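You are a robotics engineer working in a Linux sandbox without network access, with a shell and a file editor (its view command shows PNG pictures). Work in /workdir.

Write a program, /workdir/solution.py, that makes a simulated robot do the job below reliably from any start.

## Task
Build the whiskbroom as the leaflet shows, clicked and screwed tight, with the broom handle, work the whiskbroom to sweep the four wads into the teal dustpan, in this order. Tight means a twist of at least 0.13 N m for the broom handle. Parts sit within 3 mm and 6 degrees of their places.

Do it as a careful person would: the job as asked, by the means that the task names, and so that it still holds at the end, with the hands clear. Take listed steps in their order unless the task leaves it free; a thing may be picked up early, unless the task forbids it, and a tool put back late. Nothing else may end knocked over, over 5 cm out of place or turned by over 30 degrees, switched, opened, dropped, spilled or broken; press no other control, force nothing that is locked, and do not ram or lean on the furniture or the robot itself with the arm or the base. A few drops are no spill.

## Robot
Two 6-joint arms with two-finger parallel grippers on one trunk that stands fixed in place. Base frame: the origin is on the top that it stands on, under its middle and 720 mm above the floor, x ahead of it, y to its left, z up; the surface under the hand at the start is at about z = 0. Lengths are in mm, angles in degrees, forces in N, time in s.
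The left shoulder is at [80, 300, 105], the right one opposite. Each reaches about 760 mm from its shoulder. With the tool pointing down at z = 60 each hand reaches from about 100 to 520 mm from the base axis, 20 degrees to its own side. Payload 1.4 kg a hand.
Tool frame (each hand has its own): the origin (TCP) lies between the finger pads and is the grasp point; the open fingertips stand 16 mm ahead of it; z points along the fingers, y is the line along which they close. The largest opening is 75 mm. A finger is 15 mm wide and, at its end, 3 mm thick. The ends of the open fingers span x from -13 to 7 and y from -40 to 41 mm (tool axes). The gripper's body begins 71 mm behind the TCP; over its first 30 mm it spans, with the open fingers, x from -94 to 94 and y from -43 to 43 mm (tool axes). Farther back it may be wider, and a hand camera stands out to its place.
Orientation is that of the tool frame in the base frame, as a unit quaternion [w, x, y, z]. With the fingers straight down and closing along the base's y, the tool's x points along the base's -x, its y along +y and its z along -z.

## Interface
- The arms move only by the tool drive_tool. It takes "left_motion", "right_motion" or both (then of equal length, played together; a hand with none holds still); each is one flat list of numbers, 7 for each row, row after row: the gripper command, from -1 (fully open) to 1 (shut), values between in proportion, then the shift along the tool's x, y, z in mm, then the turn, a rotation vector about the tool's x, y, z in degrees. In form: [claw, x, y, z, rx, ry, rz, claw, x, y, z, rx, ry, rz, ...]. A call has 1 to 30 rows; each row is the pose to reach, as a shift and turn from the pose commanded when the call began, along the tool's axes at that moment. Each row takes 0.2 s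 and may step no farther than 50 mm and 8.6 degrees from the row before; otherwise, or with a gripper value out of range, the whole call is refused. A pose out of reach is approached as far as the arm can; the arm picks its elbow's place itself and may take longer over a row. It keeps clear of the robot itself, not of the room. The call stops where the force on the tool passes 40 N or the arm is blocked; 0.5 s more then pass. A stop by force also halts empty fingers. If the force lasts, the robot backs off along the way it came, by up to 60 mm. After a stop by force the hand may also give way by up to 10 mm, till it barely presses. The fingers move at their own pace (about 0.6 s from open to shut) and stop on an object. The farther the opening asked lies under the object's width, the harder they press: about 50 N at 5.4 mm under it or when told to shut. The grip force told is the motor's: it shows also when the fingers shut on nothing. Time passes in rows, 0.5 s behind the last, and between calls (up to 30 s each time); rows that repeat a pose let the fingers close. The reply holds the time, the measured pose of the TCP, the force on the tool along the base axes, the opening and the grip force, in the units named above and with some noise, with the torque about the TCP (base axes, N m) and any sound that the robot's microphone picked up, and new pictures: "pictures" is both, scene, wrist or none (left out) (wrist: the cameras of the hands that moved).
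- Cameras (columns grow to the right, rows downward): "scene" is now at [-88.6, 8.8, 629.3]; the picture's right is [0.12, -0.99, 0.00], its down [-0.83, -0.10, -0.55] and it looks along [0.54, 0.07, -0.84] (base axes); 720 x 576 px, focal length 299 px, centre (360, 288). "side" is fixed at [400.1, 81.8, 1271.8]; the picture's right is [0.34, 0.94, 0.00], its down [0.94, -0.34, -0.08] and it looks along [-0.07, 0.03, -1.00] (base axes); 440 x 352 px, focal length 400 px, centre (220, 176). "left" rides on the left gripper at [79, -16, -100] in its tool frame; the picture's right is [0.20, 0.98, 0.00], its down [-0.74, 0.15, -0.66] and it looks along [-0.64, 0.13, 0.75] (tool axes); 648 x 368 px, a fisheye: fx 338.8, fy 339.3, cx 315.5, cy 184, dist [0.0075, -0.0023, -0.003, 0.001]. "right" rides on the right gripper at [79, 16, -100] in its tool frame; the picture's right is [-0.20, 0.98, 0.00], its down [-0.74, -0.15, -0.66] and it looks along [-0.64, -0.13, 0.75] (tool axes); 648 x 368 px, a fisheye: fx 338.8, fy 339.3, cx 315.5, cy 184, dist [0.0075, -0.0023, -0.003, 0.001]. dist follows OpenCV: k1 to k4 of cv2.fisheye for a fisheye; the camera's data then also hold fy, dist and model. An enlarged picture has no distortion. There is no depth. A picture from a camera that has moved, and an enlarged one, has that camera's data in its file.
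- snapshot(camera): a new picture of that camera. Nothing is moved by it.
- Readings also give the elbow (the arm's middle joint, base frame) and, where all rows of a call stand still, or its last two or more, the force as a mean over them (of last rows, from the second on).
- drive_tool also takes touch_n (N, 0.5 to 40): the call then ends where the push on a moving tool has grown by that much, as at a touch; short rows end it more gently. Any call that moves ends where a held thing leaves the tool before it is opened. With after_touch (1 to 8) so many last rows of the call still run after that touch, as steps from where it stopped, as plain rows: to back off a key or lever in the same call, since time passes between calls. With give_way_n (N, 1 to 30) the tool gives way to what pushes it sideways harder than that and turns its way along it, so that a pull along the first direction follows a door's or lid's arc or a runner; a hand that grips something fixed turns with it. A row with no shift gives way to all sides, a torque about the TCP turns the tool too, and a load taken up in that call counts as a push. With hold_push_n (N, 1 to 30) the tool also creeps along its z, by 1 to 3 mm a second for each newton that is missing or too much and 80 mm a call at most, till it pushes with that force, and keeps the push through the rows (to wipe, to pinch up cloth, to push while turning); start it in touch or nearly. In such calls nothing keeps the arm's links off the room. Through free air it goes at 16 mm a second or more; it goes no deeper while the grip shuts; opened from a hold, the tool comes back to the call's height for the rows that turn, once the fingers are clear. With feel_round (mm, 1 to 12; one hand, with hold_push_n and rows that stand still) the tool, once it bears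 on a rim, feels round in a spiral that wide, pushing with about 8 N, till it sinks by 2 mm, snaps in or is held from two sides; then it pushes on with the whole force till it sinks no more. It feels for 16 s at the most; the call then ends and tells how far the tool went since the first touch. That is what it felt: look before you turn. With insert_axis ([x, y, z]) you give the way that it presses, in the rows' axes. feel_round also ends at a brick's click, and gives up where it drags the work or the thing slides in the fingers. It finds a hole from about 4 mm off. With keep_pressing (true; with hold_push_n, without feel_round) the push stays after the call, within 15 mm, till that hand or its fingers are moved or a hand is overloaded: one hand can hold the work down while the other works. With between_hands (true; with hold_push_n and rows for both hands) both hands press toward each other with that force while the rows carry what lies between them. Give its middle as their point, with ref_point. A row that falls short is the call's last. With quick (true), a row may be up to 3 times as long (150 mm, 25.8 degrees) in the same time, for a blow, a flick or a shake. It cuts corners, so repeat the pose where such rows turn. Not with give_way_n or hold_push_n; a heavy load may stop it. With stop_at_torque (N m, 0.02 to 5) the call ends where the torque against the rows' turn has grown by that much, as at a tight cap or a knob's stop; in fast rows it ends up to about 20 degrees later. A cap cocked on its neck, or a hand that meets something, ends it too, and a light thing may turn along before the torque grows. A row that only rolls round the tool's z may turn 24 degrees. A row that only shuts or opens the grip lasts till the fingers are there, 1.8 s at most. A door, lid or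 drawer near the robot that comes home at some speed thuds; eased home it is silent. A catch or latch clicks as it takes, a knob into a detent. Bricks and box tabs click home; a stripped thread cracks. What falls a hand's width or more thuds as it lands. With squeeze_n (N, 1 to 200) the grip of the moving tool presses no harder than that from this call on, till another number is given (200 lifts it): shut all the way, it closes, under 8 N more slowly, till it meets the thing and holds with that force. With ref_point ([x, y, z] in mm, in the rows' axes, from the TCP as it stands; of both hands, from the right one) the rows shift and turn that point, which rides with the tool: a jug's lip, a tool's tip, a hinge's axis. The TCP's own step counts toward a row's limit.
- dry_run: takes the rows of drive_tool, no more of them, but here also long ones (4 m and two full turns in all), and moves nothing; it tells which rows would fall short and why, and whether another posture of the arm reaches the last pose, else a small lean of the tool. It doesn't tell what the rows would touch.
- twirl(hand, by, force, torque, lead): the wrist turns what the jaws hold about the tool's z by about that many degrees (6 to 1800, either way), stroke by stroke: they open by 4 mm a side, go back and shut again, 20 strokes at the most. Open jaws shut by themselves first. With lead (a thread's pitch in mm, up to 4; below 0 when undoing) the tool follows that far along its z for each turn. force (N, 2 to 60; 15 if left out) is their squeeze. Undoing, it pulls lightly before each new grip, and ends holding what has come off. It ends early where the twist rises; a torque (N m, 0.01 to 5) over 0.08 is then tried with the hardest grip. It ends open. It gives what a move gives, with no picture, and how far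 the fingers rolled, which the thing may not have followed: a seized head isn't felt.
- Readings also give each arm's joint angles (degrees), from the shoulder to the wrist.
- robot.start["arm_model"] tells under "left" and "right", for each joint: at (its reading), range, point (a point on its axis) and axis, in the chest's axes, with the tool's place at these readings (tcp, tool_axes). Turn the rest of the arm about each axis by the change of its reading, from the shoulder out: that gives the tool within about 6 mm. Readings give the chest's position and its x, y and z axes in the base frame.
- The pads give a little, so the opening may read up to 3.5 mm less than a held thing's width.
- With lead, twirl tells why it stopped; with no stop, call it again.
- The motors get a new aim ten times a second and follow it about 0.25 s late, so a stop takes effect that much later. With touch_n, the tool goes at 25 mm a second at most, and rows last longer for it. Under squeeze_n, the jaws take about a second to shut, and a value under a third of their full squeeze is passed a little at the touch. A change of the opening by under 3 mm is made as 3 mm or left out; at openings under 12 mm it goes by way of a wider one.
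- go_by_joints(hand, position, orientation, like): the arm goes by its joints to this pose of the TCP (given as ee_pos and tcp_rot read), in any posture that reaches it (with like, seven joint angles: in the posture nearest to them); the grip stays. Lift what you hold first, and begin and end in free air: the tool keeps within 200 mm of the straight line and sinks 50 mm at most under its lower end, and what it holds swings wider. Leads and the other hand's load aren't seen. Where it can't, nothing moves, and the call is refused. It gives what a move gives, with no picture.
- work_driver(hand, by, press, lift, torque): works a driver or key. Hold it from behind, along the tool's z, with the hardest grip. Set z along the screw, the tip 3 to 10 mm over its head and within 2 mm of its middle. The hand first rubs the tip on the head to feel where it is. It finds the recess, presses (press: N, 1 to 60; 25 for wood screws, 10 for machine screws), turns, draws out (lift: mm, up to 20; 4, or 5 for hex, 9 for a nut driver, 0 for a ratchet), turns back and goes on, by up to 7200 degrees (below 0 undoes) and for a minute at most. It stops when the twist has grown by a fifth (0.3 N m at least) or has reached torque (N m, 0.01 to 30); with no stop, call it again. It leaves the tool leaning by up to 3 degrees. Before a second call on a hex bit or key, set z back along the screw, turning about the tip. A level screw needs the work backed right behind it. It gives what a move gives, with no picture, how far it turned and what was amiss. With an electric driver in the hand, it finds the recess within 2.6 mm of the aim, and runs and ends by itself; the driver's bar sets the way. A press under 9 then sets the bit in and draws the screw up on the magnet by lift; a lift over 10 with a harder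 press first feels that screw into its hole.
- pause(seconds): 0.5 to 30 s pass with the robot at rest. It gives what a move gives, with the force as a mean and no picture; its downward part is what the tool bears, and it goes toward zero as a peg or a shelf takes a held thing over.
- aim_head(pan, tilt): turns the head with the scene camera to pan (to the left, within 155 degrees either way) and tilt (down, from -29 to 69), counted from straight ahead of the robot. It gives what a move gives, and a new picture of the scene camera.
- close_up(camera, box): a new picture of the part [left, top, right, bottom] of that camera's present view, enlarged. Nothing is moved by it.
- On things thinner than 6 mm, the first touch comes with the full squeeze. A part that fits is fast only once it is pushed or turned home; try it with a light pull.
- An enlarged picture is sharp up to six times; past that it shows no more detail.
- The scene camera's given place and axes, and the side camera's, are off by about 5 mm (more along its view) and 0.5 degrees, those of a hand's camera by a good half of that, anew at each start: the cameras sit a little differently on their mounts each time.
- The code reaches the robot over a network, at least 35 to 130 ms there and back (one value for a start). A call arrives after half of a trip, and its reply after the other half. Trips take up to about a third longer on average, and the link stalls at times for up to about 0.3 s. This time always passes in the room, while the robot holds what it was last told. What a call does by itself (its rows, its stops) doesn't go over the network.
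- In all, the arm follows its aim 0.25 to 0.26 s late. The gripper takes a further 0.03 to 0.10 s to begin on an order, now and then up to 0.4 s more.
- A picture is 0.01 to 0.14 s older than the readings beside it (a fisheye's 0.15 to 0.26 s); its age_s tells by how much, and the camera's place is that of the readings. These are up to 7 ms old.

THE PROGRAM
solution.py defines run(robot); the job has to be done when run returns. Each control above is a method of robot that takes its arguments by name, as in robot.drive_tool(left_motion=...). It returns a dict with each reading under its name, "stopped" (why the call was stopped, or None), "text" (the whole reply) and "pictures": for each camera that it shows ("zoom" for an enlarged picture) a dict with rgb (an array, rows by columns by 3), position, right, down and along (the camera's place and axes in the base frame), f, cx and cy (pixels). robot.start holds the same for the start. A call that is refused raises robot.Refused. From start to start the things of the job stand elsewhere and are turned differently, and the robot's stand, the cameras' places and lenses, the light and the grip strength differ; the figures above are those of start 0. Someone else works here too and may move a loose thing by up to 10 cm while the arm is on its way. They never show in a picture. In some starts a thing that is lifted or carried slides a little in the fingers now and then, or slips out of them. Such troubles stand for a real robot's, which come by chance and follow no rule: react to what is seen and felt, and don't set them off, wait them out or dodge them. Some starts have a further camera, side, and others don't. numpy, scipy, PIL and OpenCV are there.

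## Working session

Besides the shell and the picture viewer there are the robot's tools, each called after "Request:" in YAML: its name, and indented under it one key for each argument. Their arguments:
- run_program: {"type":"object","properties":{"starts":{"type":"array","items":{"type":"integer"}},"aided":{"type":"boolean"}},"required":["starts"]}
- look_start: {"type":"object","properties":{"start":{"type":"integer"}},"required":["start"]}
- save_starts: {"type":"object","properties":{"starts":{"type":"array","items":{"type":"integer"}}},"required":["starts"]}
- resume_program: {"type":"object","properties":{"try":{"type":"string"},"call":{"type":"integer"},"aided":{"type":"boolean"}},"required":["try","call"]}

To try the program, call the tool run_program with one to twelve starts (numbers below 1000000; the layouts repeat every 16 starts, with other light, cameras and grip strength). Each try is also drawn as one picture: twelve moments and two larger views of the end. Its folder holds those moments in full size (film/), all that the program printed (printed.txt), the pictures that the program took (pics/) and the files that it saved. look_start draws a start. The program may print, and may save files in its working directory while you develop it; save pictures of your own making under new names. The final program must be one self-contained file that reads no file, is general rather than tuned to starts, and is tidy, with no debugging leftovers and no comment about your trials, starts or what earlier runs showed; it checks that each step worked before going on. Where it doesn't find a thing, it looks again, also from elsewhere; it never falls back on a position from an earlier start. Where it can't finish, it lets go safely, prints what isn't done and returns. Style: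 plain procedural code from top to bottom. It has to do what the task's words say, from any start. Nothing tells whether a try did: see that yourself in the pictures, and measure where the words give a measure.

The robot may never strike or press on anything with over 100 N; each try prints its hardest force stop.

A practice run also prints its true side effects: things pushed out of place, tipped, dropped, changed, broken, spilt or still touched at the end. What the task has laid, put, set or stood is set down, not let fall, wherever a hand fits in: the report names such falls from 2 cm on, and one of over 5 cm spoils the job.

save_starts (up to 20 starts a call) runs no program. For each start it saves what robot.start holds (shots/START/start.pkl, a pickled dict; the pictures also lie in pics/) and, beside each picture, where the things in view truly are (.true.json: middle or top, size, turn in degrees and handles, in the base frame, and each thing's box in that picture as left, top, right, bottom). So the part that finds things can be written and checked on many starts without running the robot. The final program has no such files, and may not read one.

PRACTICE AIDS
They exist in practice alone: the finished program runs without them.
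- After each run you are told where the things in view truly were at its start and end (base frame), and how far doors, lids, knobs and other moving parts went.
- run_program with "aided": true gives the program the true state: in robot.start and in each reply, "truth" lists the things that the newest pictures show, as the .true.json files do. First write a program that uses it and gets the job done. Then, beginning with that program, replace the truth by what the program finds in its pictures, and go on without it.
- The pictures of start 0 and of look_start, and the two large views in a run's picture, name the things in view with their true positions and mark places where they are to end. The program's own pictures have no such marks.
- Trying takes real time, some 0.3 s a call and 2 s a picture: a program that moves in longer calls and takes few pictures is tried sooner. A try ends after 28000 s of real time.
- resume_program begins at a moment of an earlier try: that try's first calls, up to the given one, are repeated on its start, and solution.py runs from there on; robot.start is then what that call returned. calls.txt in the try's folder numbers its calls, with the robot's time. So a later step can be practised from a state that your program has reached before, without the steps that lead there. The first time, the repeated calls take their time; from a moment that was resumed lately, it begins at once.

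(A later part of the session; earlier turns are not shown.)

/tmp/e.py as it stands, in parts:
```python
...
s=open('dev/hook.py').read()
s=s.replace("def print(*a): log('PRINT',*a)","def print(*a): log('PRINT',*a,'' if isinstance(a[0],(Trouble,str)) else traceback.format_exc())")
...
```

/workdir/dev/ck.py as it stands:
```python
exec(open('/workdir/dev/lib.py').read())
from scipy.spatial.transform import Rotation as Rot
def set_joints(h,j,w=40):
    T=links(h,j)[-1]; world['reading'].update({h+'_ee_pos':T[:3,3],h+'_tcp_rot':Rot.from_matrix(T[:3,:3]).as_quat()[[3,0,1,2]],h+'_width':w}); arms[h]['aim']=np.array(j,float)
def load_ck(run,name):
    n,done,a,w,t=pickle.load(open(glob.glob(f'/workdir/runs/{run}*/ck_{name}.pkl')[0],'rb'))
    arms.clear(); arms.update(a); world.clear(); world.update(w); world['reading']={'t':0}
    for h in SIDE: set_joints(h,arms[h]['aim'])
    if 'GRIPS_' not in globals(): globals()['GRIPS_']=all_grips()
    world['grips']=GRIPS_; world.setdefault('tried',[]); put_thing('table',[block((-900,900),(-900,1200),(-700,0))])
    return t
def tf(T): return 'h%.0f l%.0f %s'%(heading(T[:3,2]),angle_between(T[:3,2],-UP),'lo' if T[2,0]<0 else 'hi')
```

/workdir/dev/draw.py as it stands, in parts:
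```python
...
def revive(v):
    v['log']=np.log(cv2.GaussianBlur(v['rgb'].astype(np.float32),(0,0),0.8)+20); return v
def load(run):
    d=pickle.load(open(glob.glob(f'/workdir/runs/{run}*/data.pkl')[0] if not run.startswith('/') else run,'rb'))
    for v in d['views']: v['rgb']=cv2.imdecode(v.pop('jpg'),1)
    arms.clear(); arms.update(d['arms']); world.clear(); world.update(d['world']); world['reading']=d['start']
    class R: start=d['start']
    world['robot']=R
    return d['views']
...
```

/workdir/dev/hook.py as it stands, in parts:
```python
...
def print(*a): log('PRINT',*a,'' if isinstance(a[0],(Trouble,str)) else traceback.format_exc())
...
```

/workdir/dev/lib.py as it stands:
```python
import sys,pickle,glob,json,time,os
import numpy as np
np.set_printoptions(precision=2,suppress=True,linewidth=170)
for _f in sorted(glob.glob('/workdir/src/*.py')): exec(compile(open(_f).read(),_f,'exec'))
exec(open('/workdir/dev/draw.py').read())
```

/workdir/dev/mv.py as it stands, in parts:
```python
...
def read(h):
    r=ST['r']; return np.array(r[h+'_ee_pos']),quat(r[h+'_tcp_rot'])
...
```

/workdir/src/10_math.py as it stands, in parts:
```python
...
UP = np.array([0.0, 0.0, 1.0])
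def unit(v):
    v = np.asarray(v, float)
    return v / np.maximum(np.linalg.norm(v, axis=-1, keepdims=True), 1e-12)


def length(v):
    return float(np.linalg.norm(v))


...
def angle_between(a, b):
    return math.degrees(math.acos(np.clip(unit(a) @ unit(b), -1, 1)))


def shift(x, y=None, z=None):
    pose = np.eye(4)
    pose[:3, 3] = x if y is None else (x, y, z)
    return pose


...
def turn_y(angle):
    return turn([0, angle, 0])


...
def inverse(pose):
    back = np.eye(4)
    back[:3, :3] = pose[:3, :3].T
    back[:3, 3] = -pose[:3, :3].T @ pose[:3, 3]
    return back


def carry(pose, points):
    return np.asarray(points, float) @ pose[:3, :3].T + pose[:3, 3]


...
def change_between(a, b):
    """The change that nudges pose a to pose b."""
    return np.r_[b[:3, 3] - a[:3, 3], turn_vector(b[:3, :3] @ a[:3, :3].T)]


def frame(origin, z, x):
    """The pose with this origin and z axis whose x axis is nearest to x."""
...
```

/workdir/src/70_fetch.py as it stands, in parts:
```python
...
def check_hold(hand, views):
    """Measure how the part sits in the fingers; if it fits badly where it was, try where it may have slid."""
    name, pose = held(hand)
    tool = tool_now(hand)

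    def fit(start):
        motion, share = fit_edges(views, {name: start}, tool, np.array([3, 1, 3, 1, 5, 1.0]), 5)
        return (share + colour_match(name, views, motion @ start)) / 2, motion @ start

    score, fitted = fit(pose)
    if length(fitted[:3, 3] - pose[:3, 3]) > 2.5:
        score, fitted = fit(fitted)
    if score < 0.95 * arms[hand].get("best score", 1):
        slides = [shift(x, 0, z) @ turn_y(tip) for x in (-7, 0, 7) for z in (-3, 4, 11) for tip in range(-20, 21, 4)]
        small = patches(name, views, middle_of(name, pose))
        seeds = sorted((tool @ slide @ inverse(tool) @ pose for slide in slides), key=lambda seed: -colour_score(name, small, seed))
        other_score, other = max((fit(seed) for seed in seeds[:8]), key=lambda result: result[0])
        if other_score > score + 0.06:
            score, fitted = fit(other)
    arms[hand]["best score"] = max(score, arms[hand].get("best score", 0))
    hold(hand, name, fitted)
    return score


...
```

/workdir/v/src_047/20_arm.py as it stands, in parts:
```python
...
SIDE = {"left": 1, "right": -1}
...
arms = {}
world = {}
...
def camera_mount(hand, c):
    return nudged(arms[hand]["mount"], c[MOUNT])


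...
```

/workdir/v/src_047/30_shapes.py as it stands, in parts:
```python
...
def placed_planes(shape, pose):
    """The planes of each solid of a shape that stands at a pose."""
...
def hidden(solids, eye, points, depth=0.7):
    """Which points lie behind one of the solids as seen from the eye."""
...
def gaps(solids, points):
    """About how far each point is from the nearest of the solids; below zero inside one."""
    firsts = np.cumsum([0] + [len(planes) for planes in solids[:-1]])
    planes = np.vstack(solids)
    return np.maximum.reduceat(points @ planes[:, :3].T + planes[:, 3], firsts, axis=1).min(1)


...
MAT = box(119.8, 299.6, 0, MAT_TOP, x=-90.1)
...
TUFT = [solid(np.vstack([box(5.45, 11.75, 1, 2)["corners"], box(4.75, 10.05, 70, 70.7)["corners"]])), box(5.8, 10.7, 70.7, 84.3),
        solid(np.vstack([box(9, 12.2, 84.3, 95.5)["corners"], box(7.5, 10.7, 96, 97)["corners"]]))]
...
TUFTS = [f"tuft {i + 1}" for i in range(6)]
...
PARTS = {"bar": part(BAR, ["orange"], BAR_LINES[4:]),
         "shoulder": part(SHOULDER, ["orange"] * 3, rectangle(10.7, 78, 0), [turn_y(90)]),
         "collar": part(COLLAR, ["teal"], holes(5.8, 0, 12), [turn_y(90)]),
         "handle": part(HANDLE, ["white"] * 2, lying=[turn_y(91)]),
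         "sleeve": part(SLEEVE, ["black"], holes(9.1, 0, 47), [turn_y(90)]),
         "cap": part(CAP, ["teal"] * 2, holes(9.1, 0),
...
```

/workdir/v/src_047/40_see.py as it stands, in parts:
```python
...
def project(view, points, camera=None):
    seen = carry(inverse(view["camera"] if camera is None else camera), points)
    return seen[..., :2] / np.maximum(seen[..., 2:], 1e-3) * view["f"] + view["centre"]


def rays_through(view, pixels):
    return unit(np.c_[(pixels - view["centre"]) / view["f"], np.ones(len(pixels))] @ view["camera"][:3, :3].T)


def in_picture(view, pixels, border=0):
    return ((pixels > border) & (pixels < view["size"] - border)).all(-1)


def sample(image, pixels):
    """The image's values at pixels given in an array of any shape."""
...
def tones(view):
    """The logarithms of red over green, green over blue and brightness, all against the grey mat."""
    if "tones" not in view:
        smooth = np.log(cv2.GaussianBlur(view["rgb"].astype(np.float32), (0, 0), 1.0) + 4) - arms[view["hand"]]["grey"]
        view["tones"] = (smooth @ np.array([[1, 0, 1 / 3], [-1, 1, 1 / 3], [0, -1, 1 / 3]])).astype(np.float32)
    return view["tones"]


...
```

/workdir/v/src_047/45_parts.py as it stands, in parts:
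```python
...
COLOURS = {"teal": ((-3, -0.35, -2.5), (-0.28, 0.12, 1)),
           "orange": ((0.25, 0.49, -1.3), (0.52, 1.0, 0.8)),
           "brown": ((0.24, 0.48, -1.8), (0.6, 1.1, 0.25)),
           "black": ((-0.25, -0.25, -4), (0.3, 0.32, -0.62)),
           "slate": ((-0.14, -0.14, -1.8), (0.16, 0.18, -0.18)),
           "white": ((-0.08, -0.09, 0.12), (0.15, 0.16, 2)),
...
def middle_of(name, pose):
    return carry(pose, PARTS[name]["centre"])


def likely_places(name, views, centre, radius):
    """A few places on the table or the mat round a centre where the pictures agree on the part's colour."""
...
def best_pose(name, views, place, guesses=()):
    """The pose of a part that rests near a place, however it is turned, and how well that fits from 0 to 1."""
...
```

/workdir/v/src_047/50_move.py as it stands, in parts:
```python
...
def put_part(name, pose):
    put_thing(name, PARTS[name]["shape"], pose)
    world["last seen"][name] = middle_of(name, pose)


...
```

View /workdir/v/a.png

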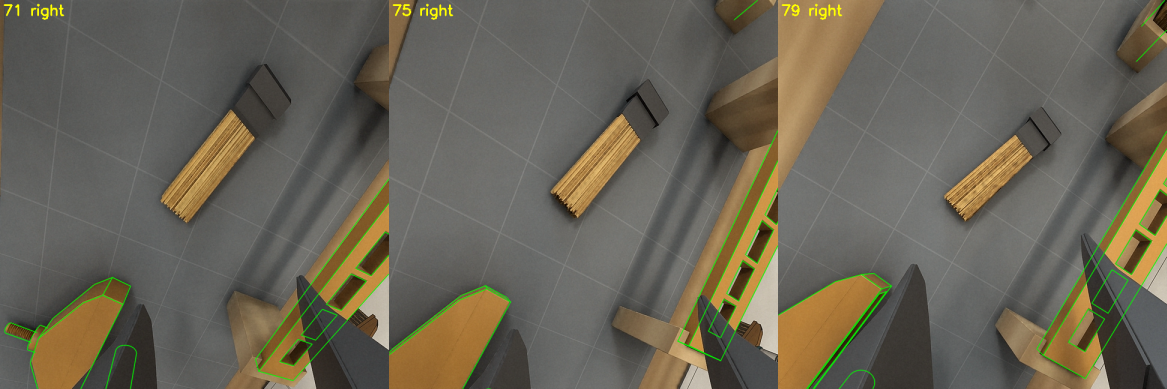

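```bash
cd /workdir && grep -n "def tones" -A14 src/40_see.py; cat dev/draw.py | head -40; cat > dev/w7.py <<'E'
exec(open('dev/ck.py').read())
def views_of(run):
    V=load(run); D=pickle.load(open(f'runs/{run}/data.pkl','rb')); arms.update(D['arms']); return V
if __name__=='__main__':
  for run in sorted(r[5:] for r in glob.glob('runs/051*'))+['049_start282']:
    V=views_of(run)
    for v in V:
      if v['f']<480: continue
      for n,p in v['things'].items():
        if n in TUFTS and abs(p[2,2])<.3:
            eye=v['camera'][:3,3]; out=[]
            for zs in ((10,60),(74,94)):
                pts=carry(p,[(x,y,z) for x in(-3,0,3) for y in (-5,0,5) for z in np.linspace(*zs,8)]); pts[:,2]+=4
                px=project(v,pts); ok=in_picture(v,px)
                if ok.all(): out.append(np.percentile(sample(tones(v),px),[15,50,85],axis=0).T.round(2).tolist())
            if len(out)==2 and v['n']%3==0: print(run[-3:],v['n'],v['hand'][0],*out)
E
python dev/w7.py
```

```text
83:def tones(view):
84-    """The logarithms of red over green, green over blue and brightness, all against the grey mat."""
85-    if "tones" not in view:
86-        smooth = np.log(cv2.GaussianBlur(view["rgb"].astype(np.float32), (0, 0), 1.0) + 4) - arms[view["hand"]]["grey"]
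87-        view["tones"] = (smooth @ np.array([[1, 0, 1 / 3], [-1, 1, 1 / 3], [0, -1, 1 / 3]])).astype(np.float32)
88-    return view["tones"]
89-
90-
91-def edge_profiles(view, lines, screens, reach, thin, bristly):
92-    """How strong an edge, or a thin bright line, is up to reach pixels to both sides of lines in space.
93-
94-    Bristles are striped, so the lines that are marked as bristly go by the brown on their left.
95-    Gives the points on the lines that can be seen, their pixels, the directions across the
96-    lines, the steps along these directions and the strength at each step.
97-    """
def sheet(ims,n,name,scale=1):
    ims=[cv2.resize(i,None,fx=scale,fy=scale,interpolation=cv2.INTER_AREA) if scale!=1 else i for i in ims]
    H=max(i.shape[0] for i in ims);W=max(i.shape[1] for i in ims)
    out=np.zeros((H*((len(ims)+n-1)//n),W*n,3),'u1')
    for k,i in enumerate(ims):
        if i.ndim==2:i=np.dstack([i]*3)
        out[k//n*H:k//n*H+i.shape[0],k%n*W:k%n*W+i.shape[1]]=i
    cv2.imwrite('/workdir/v/'+name+'.png',out[...,::-1])
def draw_lines(im,view,lines,col=(255,0,255)):
    for a,b in lines:
        z=carry(inverse(view['camera']),np.array([a,b]))[:,2]
        if z.min()<5: continue
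        p=np.clip((project(view,np.array([a,b]))-0.5)*16,-1e6,1e6).astype(int)
        cv2.line(im,tuple(map(int,p[0])),tuple(map(int,p[1])),col,1,cv2.LINE_AA,4)
    return im
def ortho(view,origin,u,v,half,s=4,grid=10,gain=1.0):
    """picture resampled on the plane origin+a*u+b*v; a to the right, b up"""
    hu,hv=half if hasattr(half,'__len__') else (half,half)
    A,B=np.meshgrid(np.arange(-hu,hu,1/s),np.arange(hv,-hv,-1/s))
    P=np.asarray(origin,float)+A[...,None]*np.asarray(u,float)+B[...,None]*np.asarray(v,float)
    px=(project(view,P)-0.5).astype('f4')
    im=cv2.remap(view['rgb'],px[...,0],px[...,1],cv2.INTER_CUBIC)
    if gain!=1: im=(255*(im/255.)**(1/gain)).astype('u1')
    if grid:
        for a in np.arange(-(hu//grid)*grid,hu,grid):
            for b in np.arange(-(hv//grid)*grid,hv,grid):
                cv2.circle(im,(int(round((a+hu)*s)),int(round((hv-b)*s))),2 if a==0 and b==0 else 1,(255,0,0) if a==0 or b==0 else (0,255,0),-1)
    return im
def revive(v):
    v['log']=np.log(cv2.GaussianBlur(v['rgb'].astype(np.float32),(0,0),0.8)+20); return v
def load(run):
    d=pickle.load(open(glob.glob(f'/workdir/runs/{run}*/data.pkl')[0] if not run.startswith('/') else run,'rb'))
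    for v in d['views']: v['rgb']=cv2.imdecode(v.pop('jpg'),1)
    arms.clear(); arms.update(d['arms']); world.clear(); world.update(d['world']); world['reading']=d['start']
    class R: start=d['start']
    world['robot']=R
    return d['views']
def draw_part(im,view,name,pose,col=(255,0,255)):
    L=visible_lines(name,pose,view['camera'][:3,3])[0]; own=placed_planes(PARTS[name]['shape'],pose)
    return draw_lines(im,view,L[~hidden(own,view['camera'][:3,3],L.mean(1))],col)
262 96 l [[0.22, 0.3, 0.35], [0.55, 0.62, 0.67], [-0.02, 0.14, 0.34]] [[0.04, 0.06, 0.08], [0.01, 0.05, 0.08], [-1.39, -1.24, -1.0]]
262 156 r [[0.29, 0.34, 0.38], [0.59, 0.68, 0.75], [-0.49, -0.18, -0.02]] [[0.04, 0.06, 0.14], [0.02, 0.04, 0.09], [-1.14, -0.58, -0.54]]
262 243 r [[0.35, 0.41, 0.48], [0.56, 0.66, 0.84], [-0.8, -0.59, -0.36]] [[0.01, 0.02, 0.03], [-0.01, 0.0, 0.02], [-0.6, -0.56, -0.52]]
262 273 l [[0.28, 0.3, 0.32], [0.59, 0.62, 0.64], [0.1, 0.15, 0.23]] [[0.03, 0.06, 0.09], [0.03, 0.05, 0.07], [-1.07, -1.02, -0.85]]
275 117 l [[0.31, 0.35, 0.38], [0.66, 0.72, 0.8], [-0.46, -0.23, -0.05]] [[0.04, 0.06, 0.07], [0.04, 0.05, 0.06], [-0.81, -0.49, -0.47]]
275 144 l [[0.25, 0.28, 0.32], [0.6, 0.66, 0.72], [0.22, 0.36, 0.46]] [[0.04, 0.05, 0.06], [0.03, 0.04, 0.06], [-0.48, -0.44, -0.4]]
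275 153 l [[0.3, 0.33, 0.4], [0.61, 0.67, 0.82], [-0.43, -0.19, -0.07]] [[0.04, 0.06, 0.07], [0.04, 0.05, 0.07], [-0.75, -0.71, -0.67]]
275 159 l [[0.23, 0.27, 0.3], [0.55, 0.61, 0.64], [0.19, 0.26, 0.34]] [[0.03, 0.05, 0.07], [0.02, 0.04, 0.05], [-0.93, -0.76, -0.65]]
275 237 r [[-0.01, -0.0, 0.0], [-0.0, 0.0, 0.01], [-0.23, -0.03, 0.02]] [[-0.01, -0.0, 0.0], [-0.0, 0.0, 0.01], [-0.02, -0.0, 0.01]]
275 267 r [[0.25, 0.27, 0.3], [0.6, 0.66, 0.69], [-0.16, 0.07, 0.18]] [[0.04, 0.08, 0.1], [0.01, 0.1, 0.12], [-1.55, -1.04, -0.92]]
275 294 r [[0.35, 0.39, 0.46], [0.65, 0.73, 0.92], [-0.81, -0.59, -0.41]] [[0.04, 0.05, 0.06], [0.06, 0.06, 0.07], [-0.63, -0.61, -0.58]]
282 321 l [[0.2, 0.24, 0.29], [0.51, 0.56, 0.64], [-0.09, 0.04, 0.16]] [[0.06, 0.07, 0.08], [0.03, 0.04, 0.05], [-1.04, -0.96, -0.94]]
282 333 l [[0.19, 0.23, 0.27], [0.47, 0.52, 0.58], [-0.21, 0.05, 0.19]] [[0.05, 0.06, 0.09], [0.03, 0.05, 0.06], [-1.15, -0.72, -0.67]]
282 369 l [[0.2, 0.24, 0.29], [0.48, 0.55, 0.61], [-0.17, 0.12, 0.27]] [[-0.08, 0.04, 0.06], [-0.07, 0.02, 0.04], [-0.98, -0.67, -0.58]]
282 390 l [[0.29, 0.32, 0.35], [0.57, 0.63, 0.7], [-0.69, -0.53, -0.39]] [[0.03, 0.05, 0.06], [0.02, 0.03, 0.05], [-0.95, -0.86, -0.81]]
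282 399 l [[0.25, 0.27, 0.34], [0.59, 0.65, 0.75], [-0.16, 0.11, 0.21]] [[0.03, 0.04, 0.05], [0.01, 0.02, 0.03], [-0.83, -0.68, -0.58]]
282 468 l [[0.33, 0.36, 0.39], [0.67, 0.74, 0.82], [-0.41, -0.26, -0.17]] [[0.05, 0.06, 0.09], [0.05, 0.06, 0.08], [-1.06, -0.81, -0.6]]
282 492 l [[0.33, 0.36, 0.39], [0.6, 0.64, 0.71], [-0.8, -0.63, -0.46]] [[0.03, 0.06, 0.06], [0.01, 0.03, 0.04], [-0.9, -0.84, -0.82]]
282 501 l [[0.33, 0.36, 0.39], [0.62, 0.7, 0.76], [-0.71, -0.53, -0.41]] [[0.03, 0.04, 0.05], [-0.0, 0.02, 0.03], [-0.84, -0.75, -0.62]]
282 528 l [[0.23, 0.27, 0.32], [0.54, 0.58, 0.65], [-0.03, 0.22, 0.29]] [[0.04, 0.04, 0.06], [0.04, 0.04, 0.06], [-0.47, -0.43, -0.39]]
283 93 l [[0.22, 0.24, 0.28], [0.54, 0.55, 0.6], [0.24, 0.37, 0.46]] [[0.05, 0.06, 0.09], [0.04, 0.06, 0.08], [-0.7, -0.63, -0.59]]
283 159 l [[0.25, 0.29, 0.33], [0.58, 0.64, 0.71], [-0.09, 0.06, 0.17]] [[0.06, 0.07, 0.09], [0.03, 0.06, 0.08], [-1.04, -0.91, -0.62]]
283 171 l [[0.22, 0.24, 0.28], [0.51, 0.53, 0.57], [0.18, 0.33, 0.38]] [[0.05, 0.07, 0.12], [0.03, 0.05, 0.12], [-1.61, -0.67, -0.61]]
283 177 l [[0.26, 0.29, 0.33], [0.58, 0.66, 0.73], [-0.14, 0.06, 0.19]] [[0.04, 0.05, 0.07], [0.03, 0.04, 0.05], [-0.35, -0.29, -0.23]]
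283 204 l [[0.24, 0.28, 0.33], [0.54, 0.59, 0.66], [-0.15, 0.04, 0.15]] [[0.05, 0.07, 0.09], [0.03, 0.05, 0.08], [-1.01, -0.7, -0.65]]
283 210 l [[0.27, 0.3, 0.32], [0.57, 0.62, 0.7], [-0.33, -0.18, 0.0]] [[0.03, 0.05, 0.08], [0.0, 0.04, 0.07], [-0.97, -0.91, -0.84]]
283 237 l [[0.26, 0.28, 0.35], [0.59, 0.63, 0.71], [-0.12, 0.06, 0.19]] [[0.03, 0.04, 0.06], [0.01, 0.03, 0.05], [-0.93, -0.78, -0.65]]
283 303 r [[0.3, 0.33, 0.36], [0.61, 0.68, 0.73], [-0.79, -0.61, -0.36]] [[0.07, 0.08, 0.09], [0.04, 0.04, 0.05], [-1.05, -0.98, -0.91]]
283 339 r [[0.23, 0.28, 0.31], [0.52, 0.57, 0.61], [0.02, 0.17, 0.29]] [[0.05, 0.05, 0.09], [0.03, 0.05, 0.05], [-1.13, -0.55, -0.52]]
283 348 r [[0.31, 0.33, 0.37], [0.65, 0.68, 0.75], [-0.39, -0.22, -0.13]] [[0.04, 0.06, 0.07], [0.01, 0.03, 0.06], [-1.2, -1.08, -0.96]]
283 465 r [[0.26, 0.29, 0.33], [0.53, 0.57, 0.63], [-0.3, -0.15, -0.08]] [[0.04, 0.05, 0.07], [-0.01, 0.0, 0.03], [-1.56, -1.47, -1.19]]
283 474 r [[0.15, 0.28, 0.32], [0.22, 0.41, 0.51], [-0.53, -0.2, -0.03]] [[0.04, 0.07, 0.12], [0.01, 0.02, 0.03], [-1.64, -1.27, -0.61]]
```

```bash
cd /workdir && sed -n 40,165p src/40_see.py; cat > dev/w8.py <<'E'
exec(open('dev/ck.py').read())
for run in sorted(r[5:] for r in glob.glob('runs/051*'))+['049_start280','049_start281','049_start285','049_start278']:
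    V=load(run); T={'left':[],'right':[]}; U={'left':[],'right':[]}
    for v in V[::2]:
        eye=v['camera'][:3,3]
        pts=np.mgrid[-260:80:10,-400:420:10,0:1].reshape(3,-1).T.astype(float); pts=pts[gaps(placed_planes([MAT],np.eye(4)),pts)>15]
        px=project(v,pts); ok=in_picture(v,px)&~hidden(sum(v['hands'].values(),[]),eye,pts)
        T[v['hand']].append(sample(tones(v),px[ok]))
        for n,p in v['things'].items():
            if n in TUFTS and p[2,2]>.9 and p[2,3]<12:
                pts=carry(p,[(0,y,z) for y in (-4,0,4) for z in (45,50,55,60)]); px=project(v,pts); ok=in_picture(v,px)&~hidden(sum(v['hands'].values(),[])+placed_planes(TUFT[1:],p),eye,pts); U[v['hand']].append(sample(tones(v),px[ok]))
        v.pop('tones',None)
    for h in SIDE:
        t=np.vstack(T[h]); t=t[t[:,0]>.1]; u=np.vstack(U[h]+[np.ones((1,3))]); u=u[u[:,0]>.1]
        print(run[-3:],h[0],'table',np.percentile(t,[15,50,85],axis=0).T.astype(float).round(2).tolist(),'upright',np.percentile(u,[15,50,85],axis=0).T.round(2).tolist())
E
python dev/w8.py
```

```text
        off_axis = math.atan2(length(seen[:2]), seen[2])
        u, v = unit(seen[:2]) * off_axis * focal + centre
        half = np.clip(math.atan2(radius, length(seen)) * focal + max(0, 8 - v), 40, 300)
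        u, v = np.clip(u, half, width - half), np.clip(v, 8, height - 8)
        tall = min(half, v, height - v)
        window = [int(round(x)) for x in (u - half, v - tall, u + half, v + tall)]
    shot = call("close_up", camera=hand, box=window)["pictures"]["zoom"]
    view = {"hand": hand, "state": state, "camera": camera, "opening": opening(hand), "rgb": shot["rgb"],
            "f": shot["f"], "centre": np.array([shot["cx"], shot["cy"]]),
            "size": np.array(shot["rgb"].shape[1::-1])}
    view["log"] = np.log(cv2.GaussianBlur(shot["rgb"].astype(np.float32), (0, 0), 0.8) + 20)
    view["hands"] = {**hand_solids("left"), **hand_solids("right")}
    return view


def project(view, points, camera=None):
    seen = carry(inverse(view["camera"] if camera is None else camera), points)
    return seen[..., :2] / np.maximum(seen[..., 2:], 1e-3) * view["f"] + view["centre"]


def rays_through(view, pixels):
    return unit(np.c_[(pixels - view["centre"]) / view["f"], np.ones(len(pixels))] @ view["camera"][:3, :3].T)


def in_picture(view, pixels, border=0):
    return ((pixels > border) & (pixels < view["size"] - border)).all(-1)


def sample(image, pixels):
    """The image's values at pixels given in an array of any shape."""
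    flat = pixels.reshape(-1, 2) - 0.5
    grid = np.zeros((len(flat) // 1000 + 1, 1000, 2), np.float32)
    grid.reshape(-1, 2)[:len(flat)] = flat
    values = cv2.remap(image, grid[..., 0], grid[..., 1], cv2.INTER_LINEAR, borderMode=cv2.BORDER_REPLICATE)
    return values.reshape((-1,) + image.shape[2:])[:len(flat)].reshape(pixels.shape[:-1] + image.shape[2:])


def own_gripper(view):
    """The solids of the gripper that carries the view's camera."""
    mount = camera_mount(view["hand"], arms[view["hand"]]["calibration"])
    return placed_planes(gripper_shape(view["opening"]), view["camera"] @ inverse(mount))


def tones(view):
    """The logarithms of red over green, green over blue and brightness, all against the grey mat."""
    if "tones" not in view:
        smooth = np.log(cv2.GaussianBlur(view["rgb"].astype(np.float32), (0, 0), 1.0) + 4) - arms[view["hand"]]["grey"]
        view["tones"] = (smooth @ np.array([[1, 0, 1 / 3], [-1, 1, 1 / 3], [0, -1, 1 / 3]])).astype(np.float32)
    return view["tones"]


def edge_profiles(view, lines, screens, reach, thin, bristly):
    """How strong an edge, or a thin bright line, is up to reach pixels to both sides of lines in space.

    Bristles are striped, so the lines that are marked as bristly go by the brown on their left.
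    Gives the points on the lines that can be seen, their pixels, the directions across the
    lines, the steps along these directions and the strength at each step.
    """
    eye = view["camera"][:3, 3]
    spans = lines[:, 1] - lines[:, 0]
    in_pixels = (np.linalg.norm(np.cross(spans, unit(lines.mean(1) - eye)), axis=1) * view["f"]
                 / np.linalg.norm(lines.mean(1) - eye, axis=1))
    counts = np.clip(in_pixels / 14, 1, 80).astype(int)
    which = np.repeat(np.arange(len(lines)), counts)
    part = np.concatenate([(np.arange(n) + 0.5) / n for n in counts])
    points = lines[which, 0] + spans[which] * part[:, None]
    pixels = project(view, points)
    keep = in_picture(view, pixels, 8) & (in_pixels[which] > 1.5)
    keep[keep] = ~hidden(screens, eye, points[keep])
    which, points, pixels = which[keep], points[keep], pixels[keep]
    along = unit(project(view, points + 0.5 * unit(spans[which])) - pixels)
    across = along[:, ::-1] * (1, -1)
    wide = 1 + int(thin and view["f"] > 600) + int(thin and view["f"] > 1200)
    steps = np.arange(-reach - 3 * wide, reach + 3.01 * wide, 0.5)
    strip = along * np.minimum(7, 0.35 * in_pixels[which])[:, None]
    spots = (pixels[:, None, None] + across[:, None, None] * steps[:, None, None]
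             + strip[:, None, None] * np.linspace(-1, 1, 9)[:, None])
    profile = sample(view["log"], spots).mean(2)
    middle = np.arange(6 * wide, len(steps) - 6 * wide)
    if thin:
        grey = profile.mean(2)
        strength = grey[:, middle] - np.maximum(grey[:, middle - 5 * wide], grey[:, middle + 5 * wide])
    else:
        strength = np.linalg.norm(profile[:, middle + 2] - profile[:, middle - 2], axis=2)
    if np.any(bristly):
        some = bristly[which]
        brown = sample(tones(view), spots[some])[..., :2].sum(3).clip(0.1, 0.85).mean(2)
        strength[some] = (0.25 * strength[some] + brown[:, middle + 2] - brown[:, middle - 2]).clip(0)
    return points, pixels, across, steps[middle], strength


def find_edges(view, lines, screens, reach, thin=False, together=False, bristly=False):
    """Find the edges that belong to lines in space; together, they must agree on one shift in the picture.

    Gives for each find the point on its line, the pixel found and the direction of the
    search, and the number of places that were tried.
    """
    points, pixels, across, steps, strength = edge_profiles(view, lines, screens, reach, thin, bristly)
    rows = np.arange(len(points))
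    favour = 1 - 0.4 * (steps / reach) ** 2
    if together and len(points):
        blur = max(1.0, reach / 12)
        votes = cv2.GaussianBlur(cv2.dilate(np.minimum(strength, 0.2), np.ones((1, int(2 * blur) | 1))), (0, 1), 2 * blur)
        shifts = np.mgrid[-1:1:41j, -1:1:41j].reshape(2, -1).T * reach
        shifts = shifts[np.linalg.norm(shifts, axis=1) < reach - 0.5]
        totals = votes[rows, ((shifts @ across.T + reach) * 2).astype(int)].sum(1)
        moved = across @ shifts[(totals * (1 - 0.15 * (shifts ** 2).sum(1) / reach ** 2)).argmax()]
        favour = 1 - 0.6 * ((steps - moved[:, None]) / (3 * blur)) ** 2
    best = np.clip((strength * favour).argmax(1), 1, len(steps) - 2)
    before, peak, after = (strength[rows, best + i] for i in (-1, 0, 1))
    found = steps[best] + 0.5 * np.clip(0.5 * (before - after) / np.minimum(before - 2 * peak + after, -1e-9), -1, 1)
    good = (peak >= before) & (peak >= after) & ((0.012 < peak) & (peak < 0.15) if thin else peak > 0.06)
    return points[good], (pixels + across * found[:, None])[good], across[good], len(points)


def robust_fit(misfit, size, scale, prior):
    """Gauss-Newton from zero with Cauchy weights: the solution, its misfit and its information."""
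    x = np.zeros(size)
    for _ in range(4):
        error, held = misfit(x), prior(x)
        slopes = np.array([(misfit(x + d) - error) / 0.01 for d in np.eye(size) * 0.01]).T
        stiff = np.array([(prior(x + d) - held) / 0.01 for d in np.eye(size) * 0.01]).T
        weighted = slopes.T / (1 + (error / scale) ** 2)
        information = weighted @ slopes
        x = x - np.linalg.solve(information + stiff.T @ stiff, weighted @ error + stiff.T @ held)
    return x, misfit(x), information
262 l table [[0.19, 0.22, 0.34], [0.32, 0.37, 0.69], [-0.43, 0.17, 0.31]] upright [[0.32, 0.36, 0.4], [0.7, 0.78, 0.89], [-1.09, -0.76, -0.58]]
262 r table [[0.19, 0.23, 0.35], [0.29, 0.36, 0.63], [-0.58, 0.08, 0.25]] upright [[0.33, 0.37, 0.41], [0.66, 0.76, 0.85], [-1.28, -1.0, -0.79]]
275 l table [[0.19, 0.21, 0.26], [0.31, 0.35, 0.42], [-0.1, 0.15, 0.34]] upright [[0.32, 0.35, 0.39], [0.63, 0.74, 0.84], [-1.14, -0.69, -0.49]]
275 r table [[0.18, 0.21, 0.29], [0.31, 0.36, 0.46], [-0.44, 0.09, 0.29]] upright [[0.3, 0.35, 0.4], [0.55, 0.73, 0.85], [-1.2, -0.91, -0.61]]
282 l table [[0.18, 0.2, 0.24], [0.3, 0.34, 0.38], [-0.01, 0.19, 0.33]] upright [[0.3, 0.33, 0.37], [0.59, 0.68, 0.76], [-1.01, -0.63, -0.42]]
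282 r table [[0.19, 0.21, 0.26], [0.29, 0.33, 0.38], [-0.13, 0.16, 0.3]] upright [[0.2, 0.35, 0.39], [0.3, 0.68, 0.78], [-1.25, -0.91, -0.65]]
283 l table [[0.19, 0.23, 0.34], [0.31, 0.36, 0.64], [-0.27, 0.13, 0.3]] upright [[0.32, 0.35, 0.39], [0.64, 0.72, 0.82], [-1.07, -0.67, -0.51]]
283 r table [[0.19, 0.23, 0.32], [0.3, 0.35, 0.55], [-0.54, 0.07, 0.24]] upright [[0.33, 0.38, 0.42], [0.62, 0.76, 0.88], [-1.34, -1.13, -0.89]]
280 l table [[0.18, 0.2, 0.32], [0.32, 0.36, 0.63], [-0.26, 0.18, 0.33]] upright [[0.31, 0.35, 0.38], [0.61, 0.72, 0.77], [-0.93, -0.63, -0.5]]
280 r table [[0.18, 0.21, 0.31], [0.28, 0.35, 0.49], [-0.57, 0.03, 0.26]] upright [[0.16, 0.37, 0.42], [0.16, 0.75, 0.89], [-1.42, -1.2, -0.88]]
281 l table [[0.2, 0.23, 0.34], [0.32, 0.35, 0.65], [-0.25, 0.17, 0.34]] upright [[0.31, 0.34, 0.37], [0.64, 0.71, 0.76], [-0.75, -0.61, -0.47]]
281 r table [[0.17, 0.23, 0.29], [0.24, 0.33, 0.42], [-0.45, 0.11, 0.4]] upright [[0.19, 0.37, 0.42], [0.22, 0.73, 0.85], [-1.29, -1.05, -0.81]]
285 l table [[0.2, 0.22, 0.29], [0.3, 0.35, 0.44], [-0.24, 0.16, 0.31]] upright [[0.3, 0.34, 0.37], [0.59, 0.69, 0.78], [-0.96, -0.77, -0.63]]
285 r table [[0.17, 0.21, 0.27], [0.26, 0.34, 0.42], [-0.54, 0.07, 0.29]] upright [[0.16, 0.34, 0.39], [0.16, 0.69, 0.83], [-1.4, -1.03, -0.75]]
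278 l table [[0.19, 0.22, 0.35], [0.31, 0.35, 0.67], [-0.2, 0.23, 0.36]] upright [[0.32, 0.35, 0.38], [0.64, 0.72, 0.78], [-0.85, -0.68, -0.53]]
278 r table [[0.17, 0.21, 0.28], [0.27, 0.34, 0.41], [-0.45, 0.09, 0.29]] upright [[0.16, 0.34, 0.39], [0.22, 0.67, 0.78], [-1.3, -1.0, -0.71]]
```

```bash
cd /workdir && cat > dev/w9.py <<'E'
# replay of lying tufts under colour variants: w9 variant
exec(open('dev/ck.py').read())
VAR=sys.argv[1]
if 'b' in VAR: COLOURS['brown']=((0.15,0.44,-1.8),(0.6,1.1,0.9))
if 's' in VAR:
    COLOURS['slate']=((-0.14,-0.14,-3),(0.18,0.18,-0.18))
    for n in TUFTS: PARTS[n]['colours']=['brown','slate','slate']
if 'c' in VAR:
    COLOURS['slate']=((-0.14,-0.14,-3),(0.18,0.18,-0.3))
    for n in TUFTS: PARTS[n]['colours']=['brown','slate','slate']
def scene(v,but):
    for n in list(world['things']):
        if n in PARTS: del world['things'][n]
    for n,p in v['things'].items():
        if n in PARTS and n!=but: put_part(n,p)
CASES={'051_start282':[('tuft 1',69,334),('tuft 2',447,469),('tuft 1',352,372)],'051_start283':[('tuft 1',73,172),('tuft 3',423,444),('tuft 2',288,309)],'051_start262':[('tuft 1',71,92),('tuft 1',136,162),('tuft 2',222,244)],'051_start275':[('tuft 1',70,90),('tuft 2',240,263)],'049_start282':[('tuft 2',113,260)]}
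tot=[]
for run,cases in CASES.items():
    V=load(run); 
    for name,a,b in cases:
        true=next(v['things'][name] for v in V if v['n']>b and name in v['things']) if run[:3]=='051' else frame((14.6,18,16),unit([44.5,46,-5.5]),UP)
        mid=middle_of(name,true)
        seen=[v for v in V if a<=v['n']<=b and v['f']>480 and in_picture(v,project(v,mid),30)]
        groups=[[]]
        for v in seen:
            if groups[-1] and (v['n']-groups[-1][-1]['n']>6 or len(groups[-1])==3): groups.append([])
            groups[-1].append(v)
        out=[]
        for g in [g for g in groups if len(g)>1][:5]:
            scene(g[0],name); res=[(best_pose(name,g,pl)[::-1]) for pl in likely_places(name,g,mid,60)[:2]]
            if not res: out.append('none'); tot.append((0,0)); continue
            f,p=max(res,key=lambda r:r[0]); ok=length(middle_of(name,p)-mid)<5 and angle_between(p[:3,2],true[:3,2])<8
            spin=min(angle_between(p[:3,0],true[:3,0]),angle_between(-p[:3,0],true[:3,0]))
            out.append('%.2f%s(%.0f)'%(f,'' if ok else '!',spin)); tot.append((f,ok))
        print(VAR,run[-3:],name,*out,flush=True)
        for v in seen: v.pop('tones',None)
tot=np.array(tot); print(VAR,'mean %.2f'%tot[:,0].mean(),'ok',tot[:,1].sum(),'ok&>.5',((tot[:,0]>.5)*tot[:,1]).sum(),'of',len(tot))
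E
sed -i "s/    for v in d\['views'\]: v\['rgb'\]=cv2.imdecode(v.pop('jpg'),1)/&/" dev/draw.py
sed -i "s/        out=\[\]$/        out=[]; [revive(v) for g in groups for v in g]/" dev/w9.py
(python dev/w9.py o > v/o1.txt 2>&1; python dev/w9.py bs > v/o3.txt 2>&1) & (python dev/w9.py b > v/o2.txt 2>&1;  python dev/w9.py bc > v/o4.txt 2>&1); wait; cat v/o1.txt v/o2.txt v/o3.txt v/o4.txt
```

```text
o 282 tuft 1 -0.02!(83) 0.24!(76) none 0.01!(67) 0.62(0)
o 282 tuft 2 0.70(2) 0.75(0)
o 282 tuft 1 0.66(0)
o 283 tuft 1 0.53(3) 0.50(0) -0.14!(75) 0.60(0)
o 283 tuft 3 0.65(1)
o 283 tuft 2 0.75(0)
o 262 tuft 1 0.54(1) 0.68(1)
o 262 tuft 1 0.63(1) 0.71(0)
o 262 tuft 2 0.67(0) 0.69(0)
o 275 tuft 1 0.72(2) 0.72(0)
o 275 tuft 2 0.63(0) 0.64(0)
o 282 tuft 2 0.56(6) 0.68(3) 0.61!(4) 0.66(6) 0.52!(62)
o mean 0.53 ok 22.0 ok&>.5 21.0 of 29
b 282 tuft 1 0.59(1) 0.61(1) 0.70(0) 0.62(1) 0.74(0)
b 282 tuft 2 0.67(2) 0.75(0)
b 282 tuft 1 0.76(0)
b 283 tuft 1 0.63(3) 0.53(3) 0.59(0) 0.67(0)
b 283 tuft 3 0.68(0)
b 283 tuft 2 0.74(0)
b 262 tuft 1 0.58(1) 0.67(0)
b 262 tuft 1 0.68(1) 0.72(0)
b 262 tuft 2 0.69(0) 0.68(0)
b 275 tuft 1 0.71(2) 0.72(0)
b 275 tuft 2 0.64(0) 0.67(0)
b 282 tuft 2 0.53(7) 0.69(4) 0.64!(8) 0.66(6) 0.64!(60)
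b mean 0.66 ok 27.0 ok&>.5 27.0 of 29
bs 282 tuft 1 0.56(5) 0.68(1) 0.74(0) 0.66(1) 0.65(0)
bs 282 tuft 2 0.62(2) 0.67(0)
bs 282 tuft 1 0.69(0)
bs 283 tuft 1 0.53(2) 0.54(2) 0.65(2) 0.65(0)
bs 283 tuft 3 0.59(1)
bs 283 tuft 2 0.62(0)
bs 262 tuft 1 0.49(0) 0.59(1)
bs 262 tuft 1 0.57(1) 0.61(0)
bs 262 tuft 2 0.67(1) 0.66(0)
bs 275 tuft 1 0.60(1) 0.69(0)
bs 275 tuft 2 0.63(1) 0.64(0)
bs 282 tuft 2 0.54!(26) 0.63(4) 0.65(5) 0.63(5) 0.63(7)
bs mean 0.62 ok 28.0 ok&>.5 27.0 of 29
bc 282 tuft 1 0.66(3) 0.68(1) 0.72(0) 0.69(1) 0.70(0)
bc 282 tuft 2 0.66(2) 0.70(1)
bc 282 tuft 1 0.75(0)
bc 283 tuft 1 0.58(3) 0.54(3) 0.67(0) 0.67(0)
bc 283 tuft 3 0.66(1)
bc 283 tuft 2 0.69(0)
bc 262 tuft 1 0.54(0) 0.63(0)
bc 262 tuft 1 0.62(1) 0.64(0)
bc 262 tuft 2 0.70(1) 0.69(0)
bc 275 tuft 1 0.64(1) 0.72(0)
bc 275 tuft 2 0.68(1) 0.65(0)
bc 282 tuft 2 0.58!(26) 0.65(4) 0.63(20) 0.64(5) 0.64(7)
bc mean 0.66 ok 28.0 ok&>.5 28.0 of 29
```

```bash
cd /workdir && cat > dev/w10.py <<'E'
exec(open('dev/w9.py').read().split("CASES=")[0])
if sys.argv[2]=='held':
  res=[]
  for run in ('049_start275','049_start280','049_start283','049_start285'):
    V=load(run); H=[v for v in V if 'held' in v and v['held'][0] in TUFTS]
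    r=np.random.default_rng(0)
    for a,b in list(zip(H,H[1:])):
        if b['n']-a['n']!=1 or a['hand']==b['hand']: continue
        revive(a); revive(b); name,pose=a['held']; scene(a,name); hand=a['hand']
        tool=a['camera']@inverse(camera_mount(hand,a['calibration']))
        start=tool@shift(r.normal()*2,0,r.normal()*2)@turn_y(r.normal()*2.5)@inverse(tool)@pose
        got=[]; held=lambda h:(name,start); tool_now=lambda h:tool; hold=lambda h,n,p:got.append(p); arms[hand].pop('best score',None)
        s=check_hold(hand,[a,b]); res.append((s,length(change_between(got[0],pose)[:3]),length(change_between(got[0],pose)[3:])))
        for v in (a,b): v.pop('tones',None); v.pop('log')
  res=np.array(res); print(VAR,len(res),'score',np.percentile(res[:,0],[0,10,50,90]),'mm',np.percentile(res[:,1],[50,90,97,100]),'deg',np.percentile(res[:,2],[50,90,97,100]))
else:
  V=load('051_start282'); name='tuft 1'; Z=[v for v in V if 81<=v['n']<=267]
  groups=[[]]
  for v in Z:
    if v['f']<=345: continue
    if groups[-1] and (v['n']-groups[-1][-1]['n']>6 or len(groups[-1])==3): groups.append([])
    groups[-1].append(v)
  for g in groups:
    if len(g)<2: continue
    [revive(v) for v in g]; scene(g[0],name); v=g[0]; eye=v['camera'][:3,3]; ray=rays_through(v,v['size'][None]/2)[0]; c=eye-ray*eye[2]/ray[2]
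    out=[]
    for pl in likely_places(name,g,c,180):
        p,f=best_pose(name,g,pl); out.append('%s %.2f'%(middle_of(name,p).round(),f))
    print(VAR,g[0]['n'],c.round(),out,flush=True)
E
(python dev/w10.py o held > v/o1.txt 2>&1; python dev/w10.py b held > v/o3.txt 2>&1) & (python dev/w10.py b false > v/o2.txt 2>&1); wait; cat v/o1.txt v/o3.txt v/o2.txt
```

```text
o 81 score [0.68 0.74 0.77 0.8 ] mm [0.13 0.5  1.48 4.22] deg [0.18 0.59 1.45 3.08]
b 81 score [0.67 0.72 0.76 0.8 ] mm [0.13 0.5  1.48 4.22] deg [0.18 0.59 1.45 3.08]
b 92 [-87.  -7.   0.] ['[-84.  12.  18.] 0.66', '[-84.  14.  18.] 0.63', '[-81.  15.  25.] 0.56', '[-84.  12.  18.] 0.64']
b 104 [   7. -101.    0.] ['[-83.  16.  18.] 0.52', '[-79.  13.  19.] 0.42', '[-78.  17.  21.] 0.25', '[-83.  14.  18.] 0.53']
b 117 [-212.  -99.    0.] ['[-85.  13.  19.] 0.67', '[-84.  12.  18.] 0.68', '[-84.  19.  25.] 0.33', '[-96. -24.  21.] 0.36']
b 131 [ 13. 127.   0.] ['[-85.  12.  18.] 0.69', '[157. 118.  48.] 0.29', '[-94. -17.  18.] 0.47', '[157. 118.  48.] 0.29']
b 144 [-185.  134.    0.] []
b 158 [   0. -365.    0.] ['[ 114. -308.   48.] 0.14']
b 171 [-205. -362.    0.] []
b 184 [ -5. 340.   0.] ['[-48. 383.   9.] 0.05', '[-57. 354. -19.] -0.00', '[-58. 350.  -9.] -0.00', '[-71. 391. -10.] -0.01']
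b 206 [-72. -13.   0.] ['[-84.  13.  18.] 0.63', '[-84.  13.  18.] 0.61', '[-84.  12.  25.] 0.43', '[-84.  13.  18.] 0.60']
b 218 [-77.   5.   0.] ['[115. 182.  49.] 0.29', '[138. 145.  11.] 0.34', '[-84.  13.  18.] 0.64', '[115. 179.  49.] 0.28']
b 230 [ -13. -113.    0.] ['[ 123. -206.   19.] 0.28', '[ 118. -206.   23.] 0.26', '[ 105. -230.   39.] 0.29', '[-103.   16.   21.] 0.01']
b 243 [-204. -106.    0.] ['[-84.  15.  19.] 0.65', '[-95.  -2.  48.] 0.28', '[-84.  14.  19.] 0.63', '[-83.  15.  19.] 0.67']
b 257 [  2. 131.   0.] ['[108. 167.  99.] 0.06', '[203. 124.  13.] 0.28', '[110. 154. 124.] 0.07', '[115. 155. 115.] 0.07']
```

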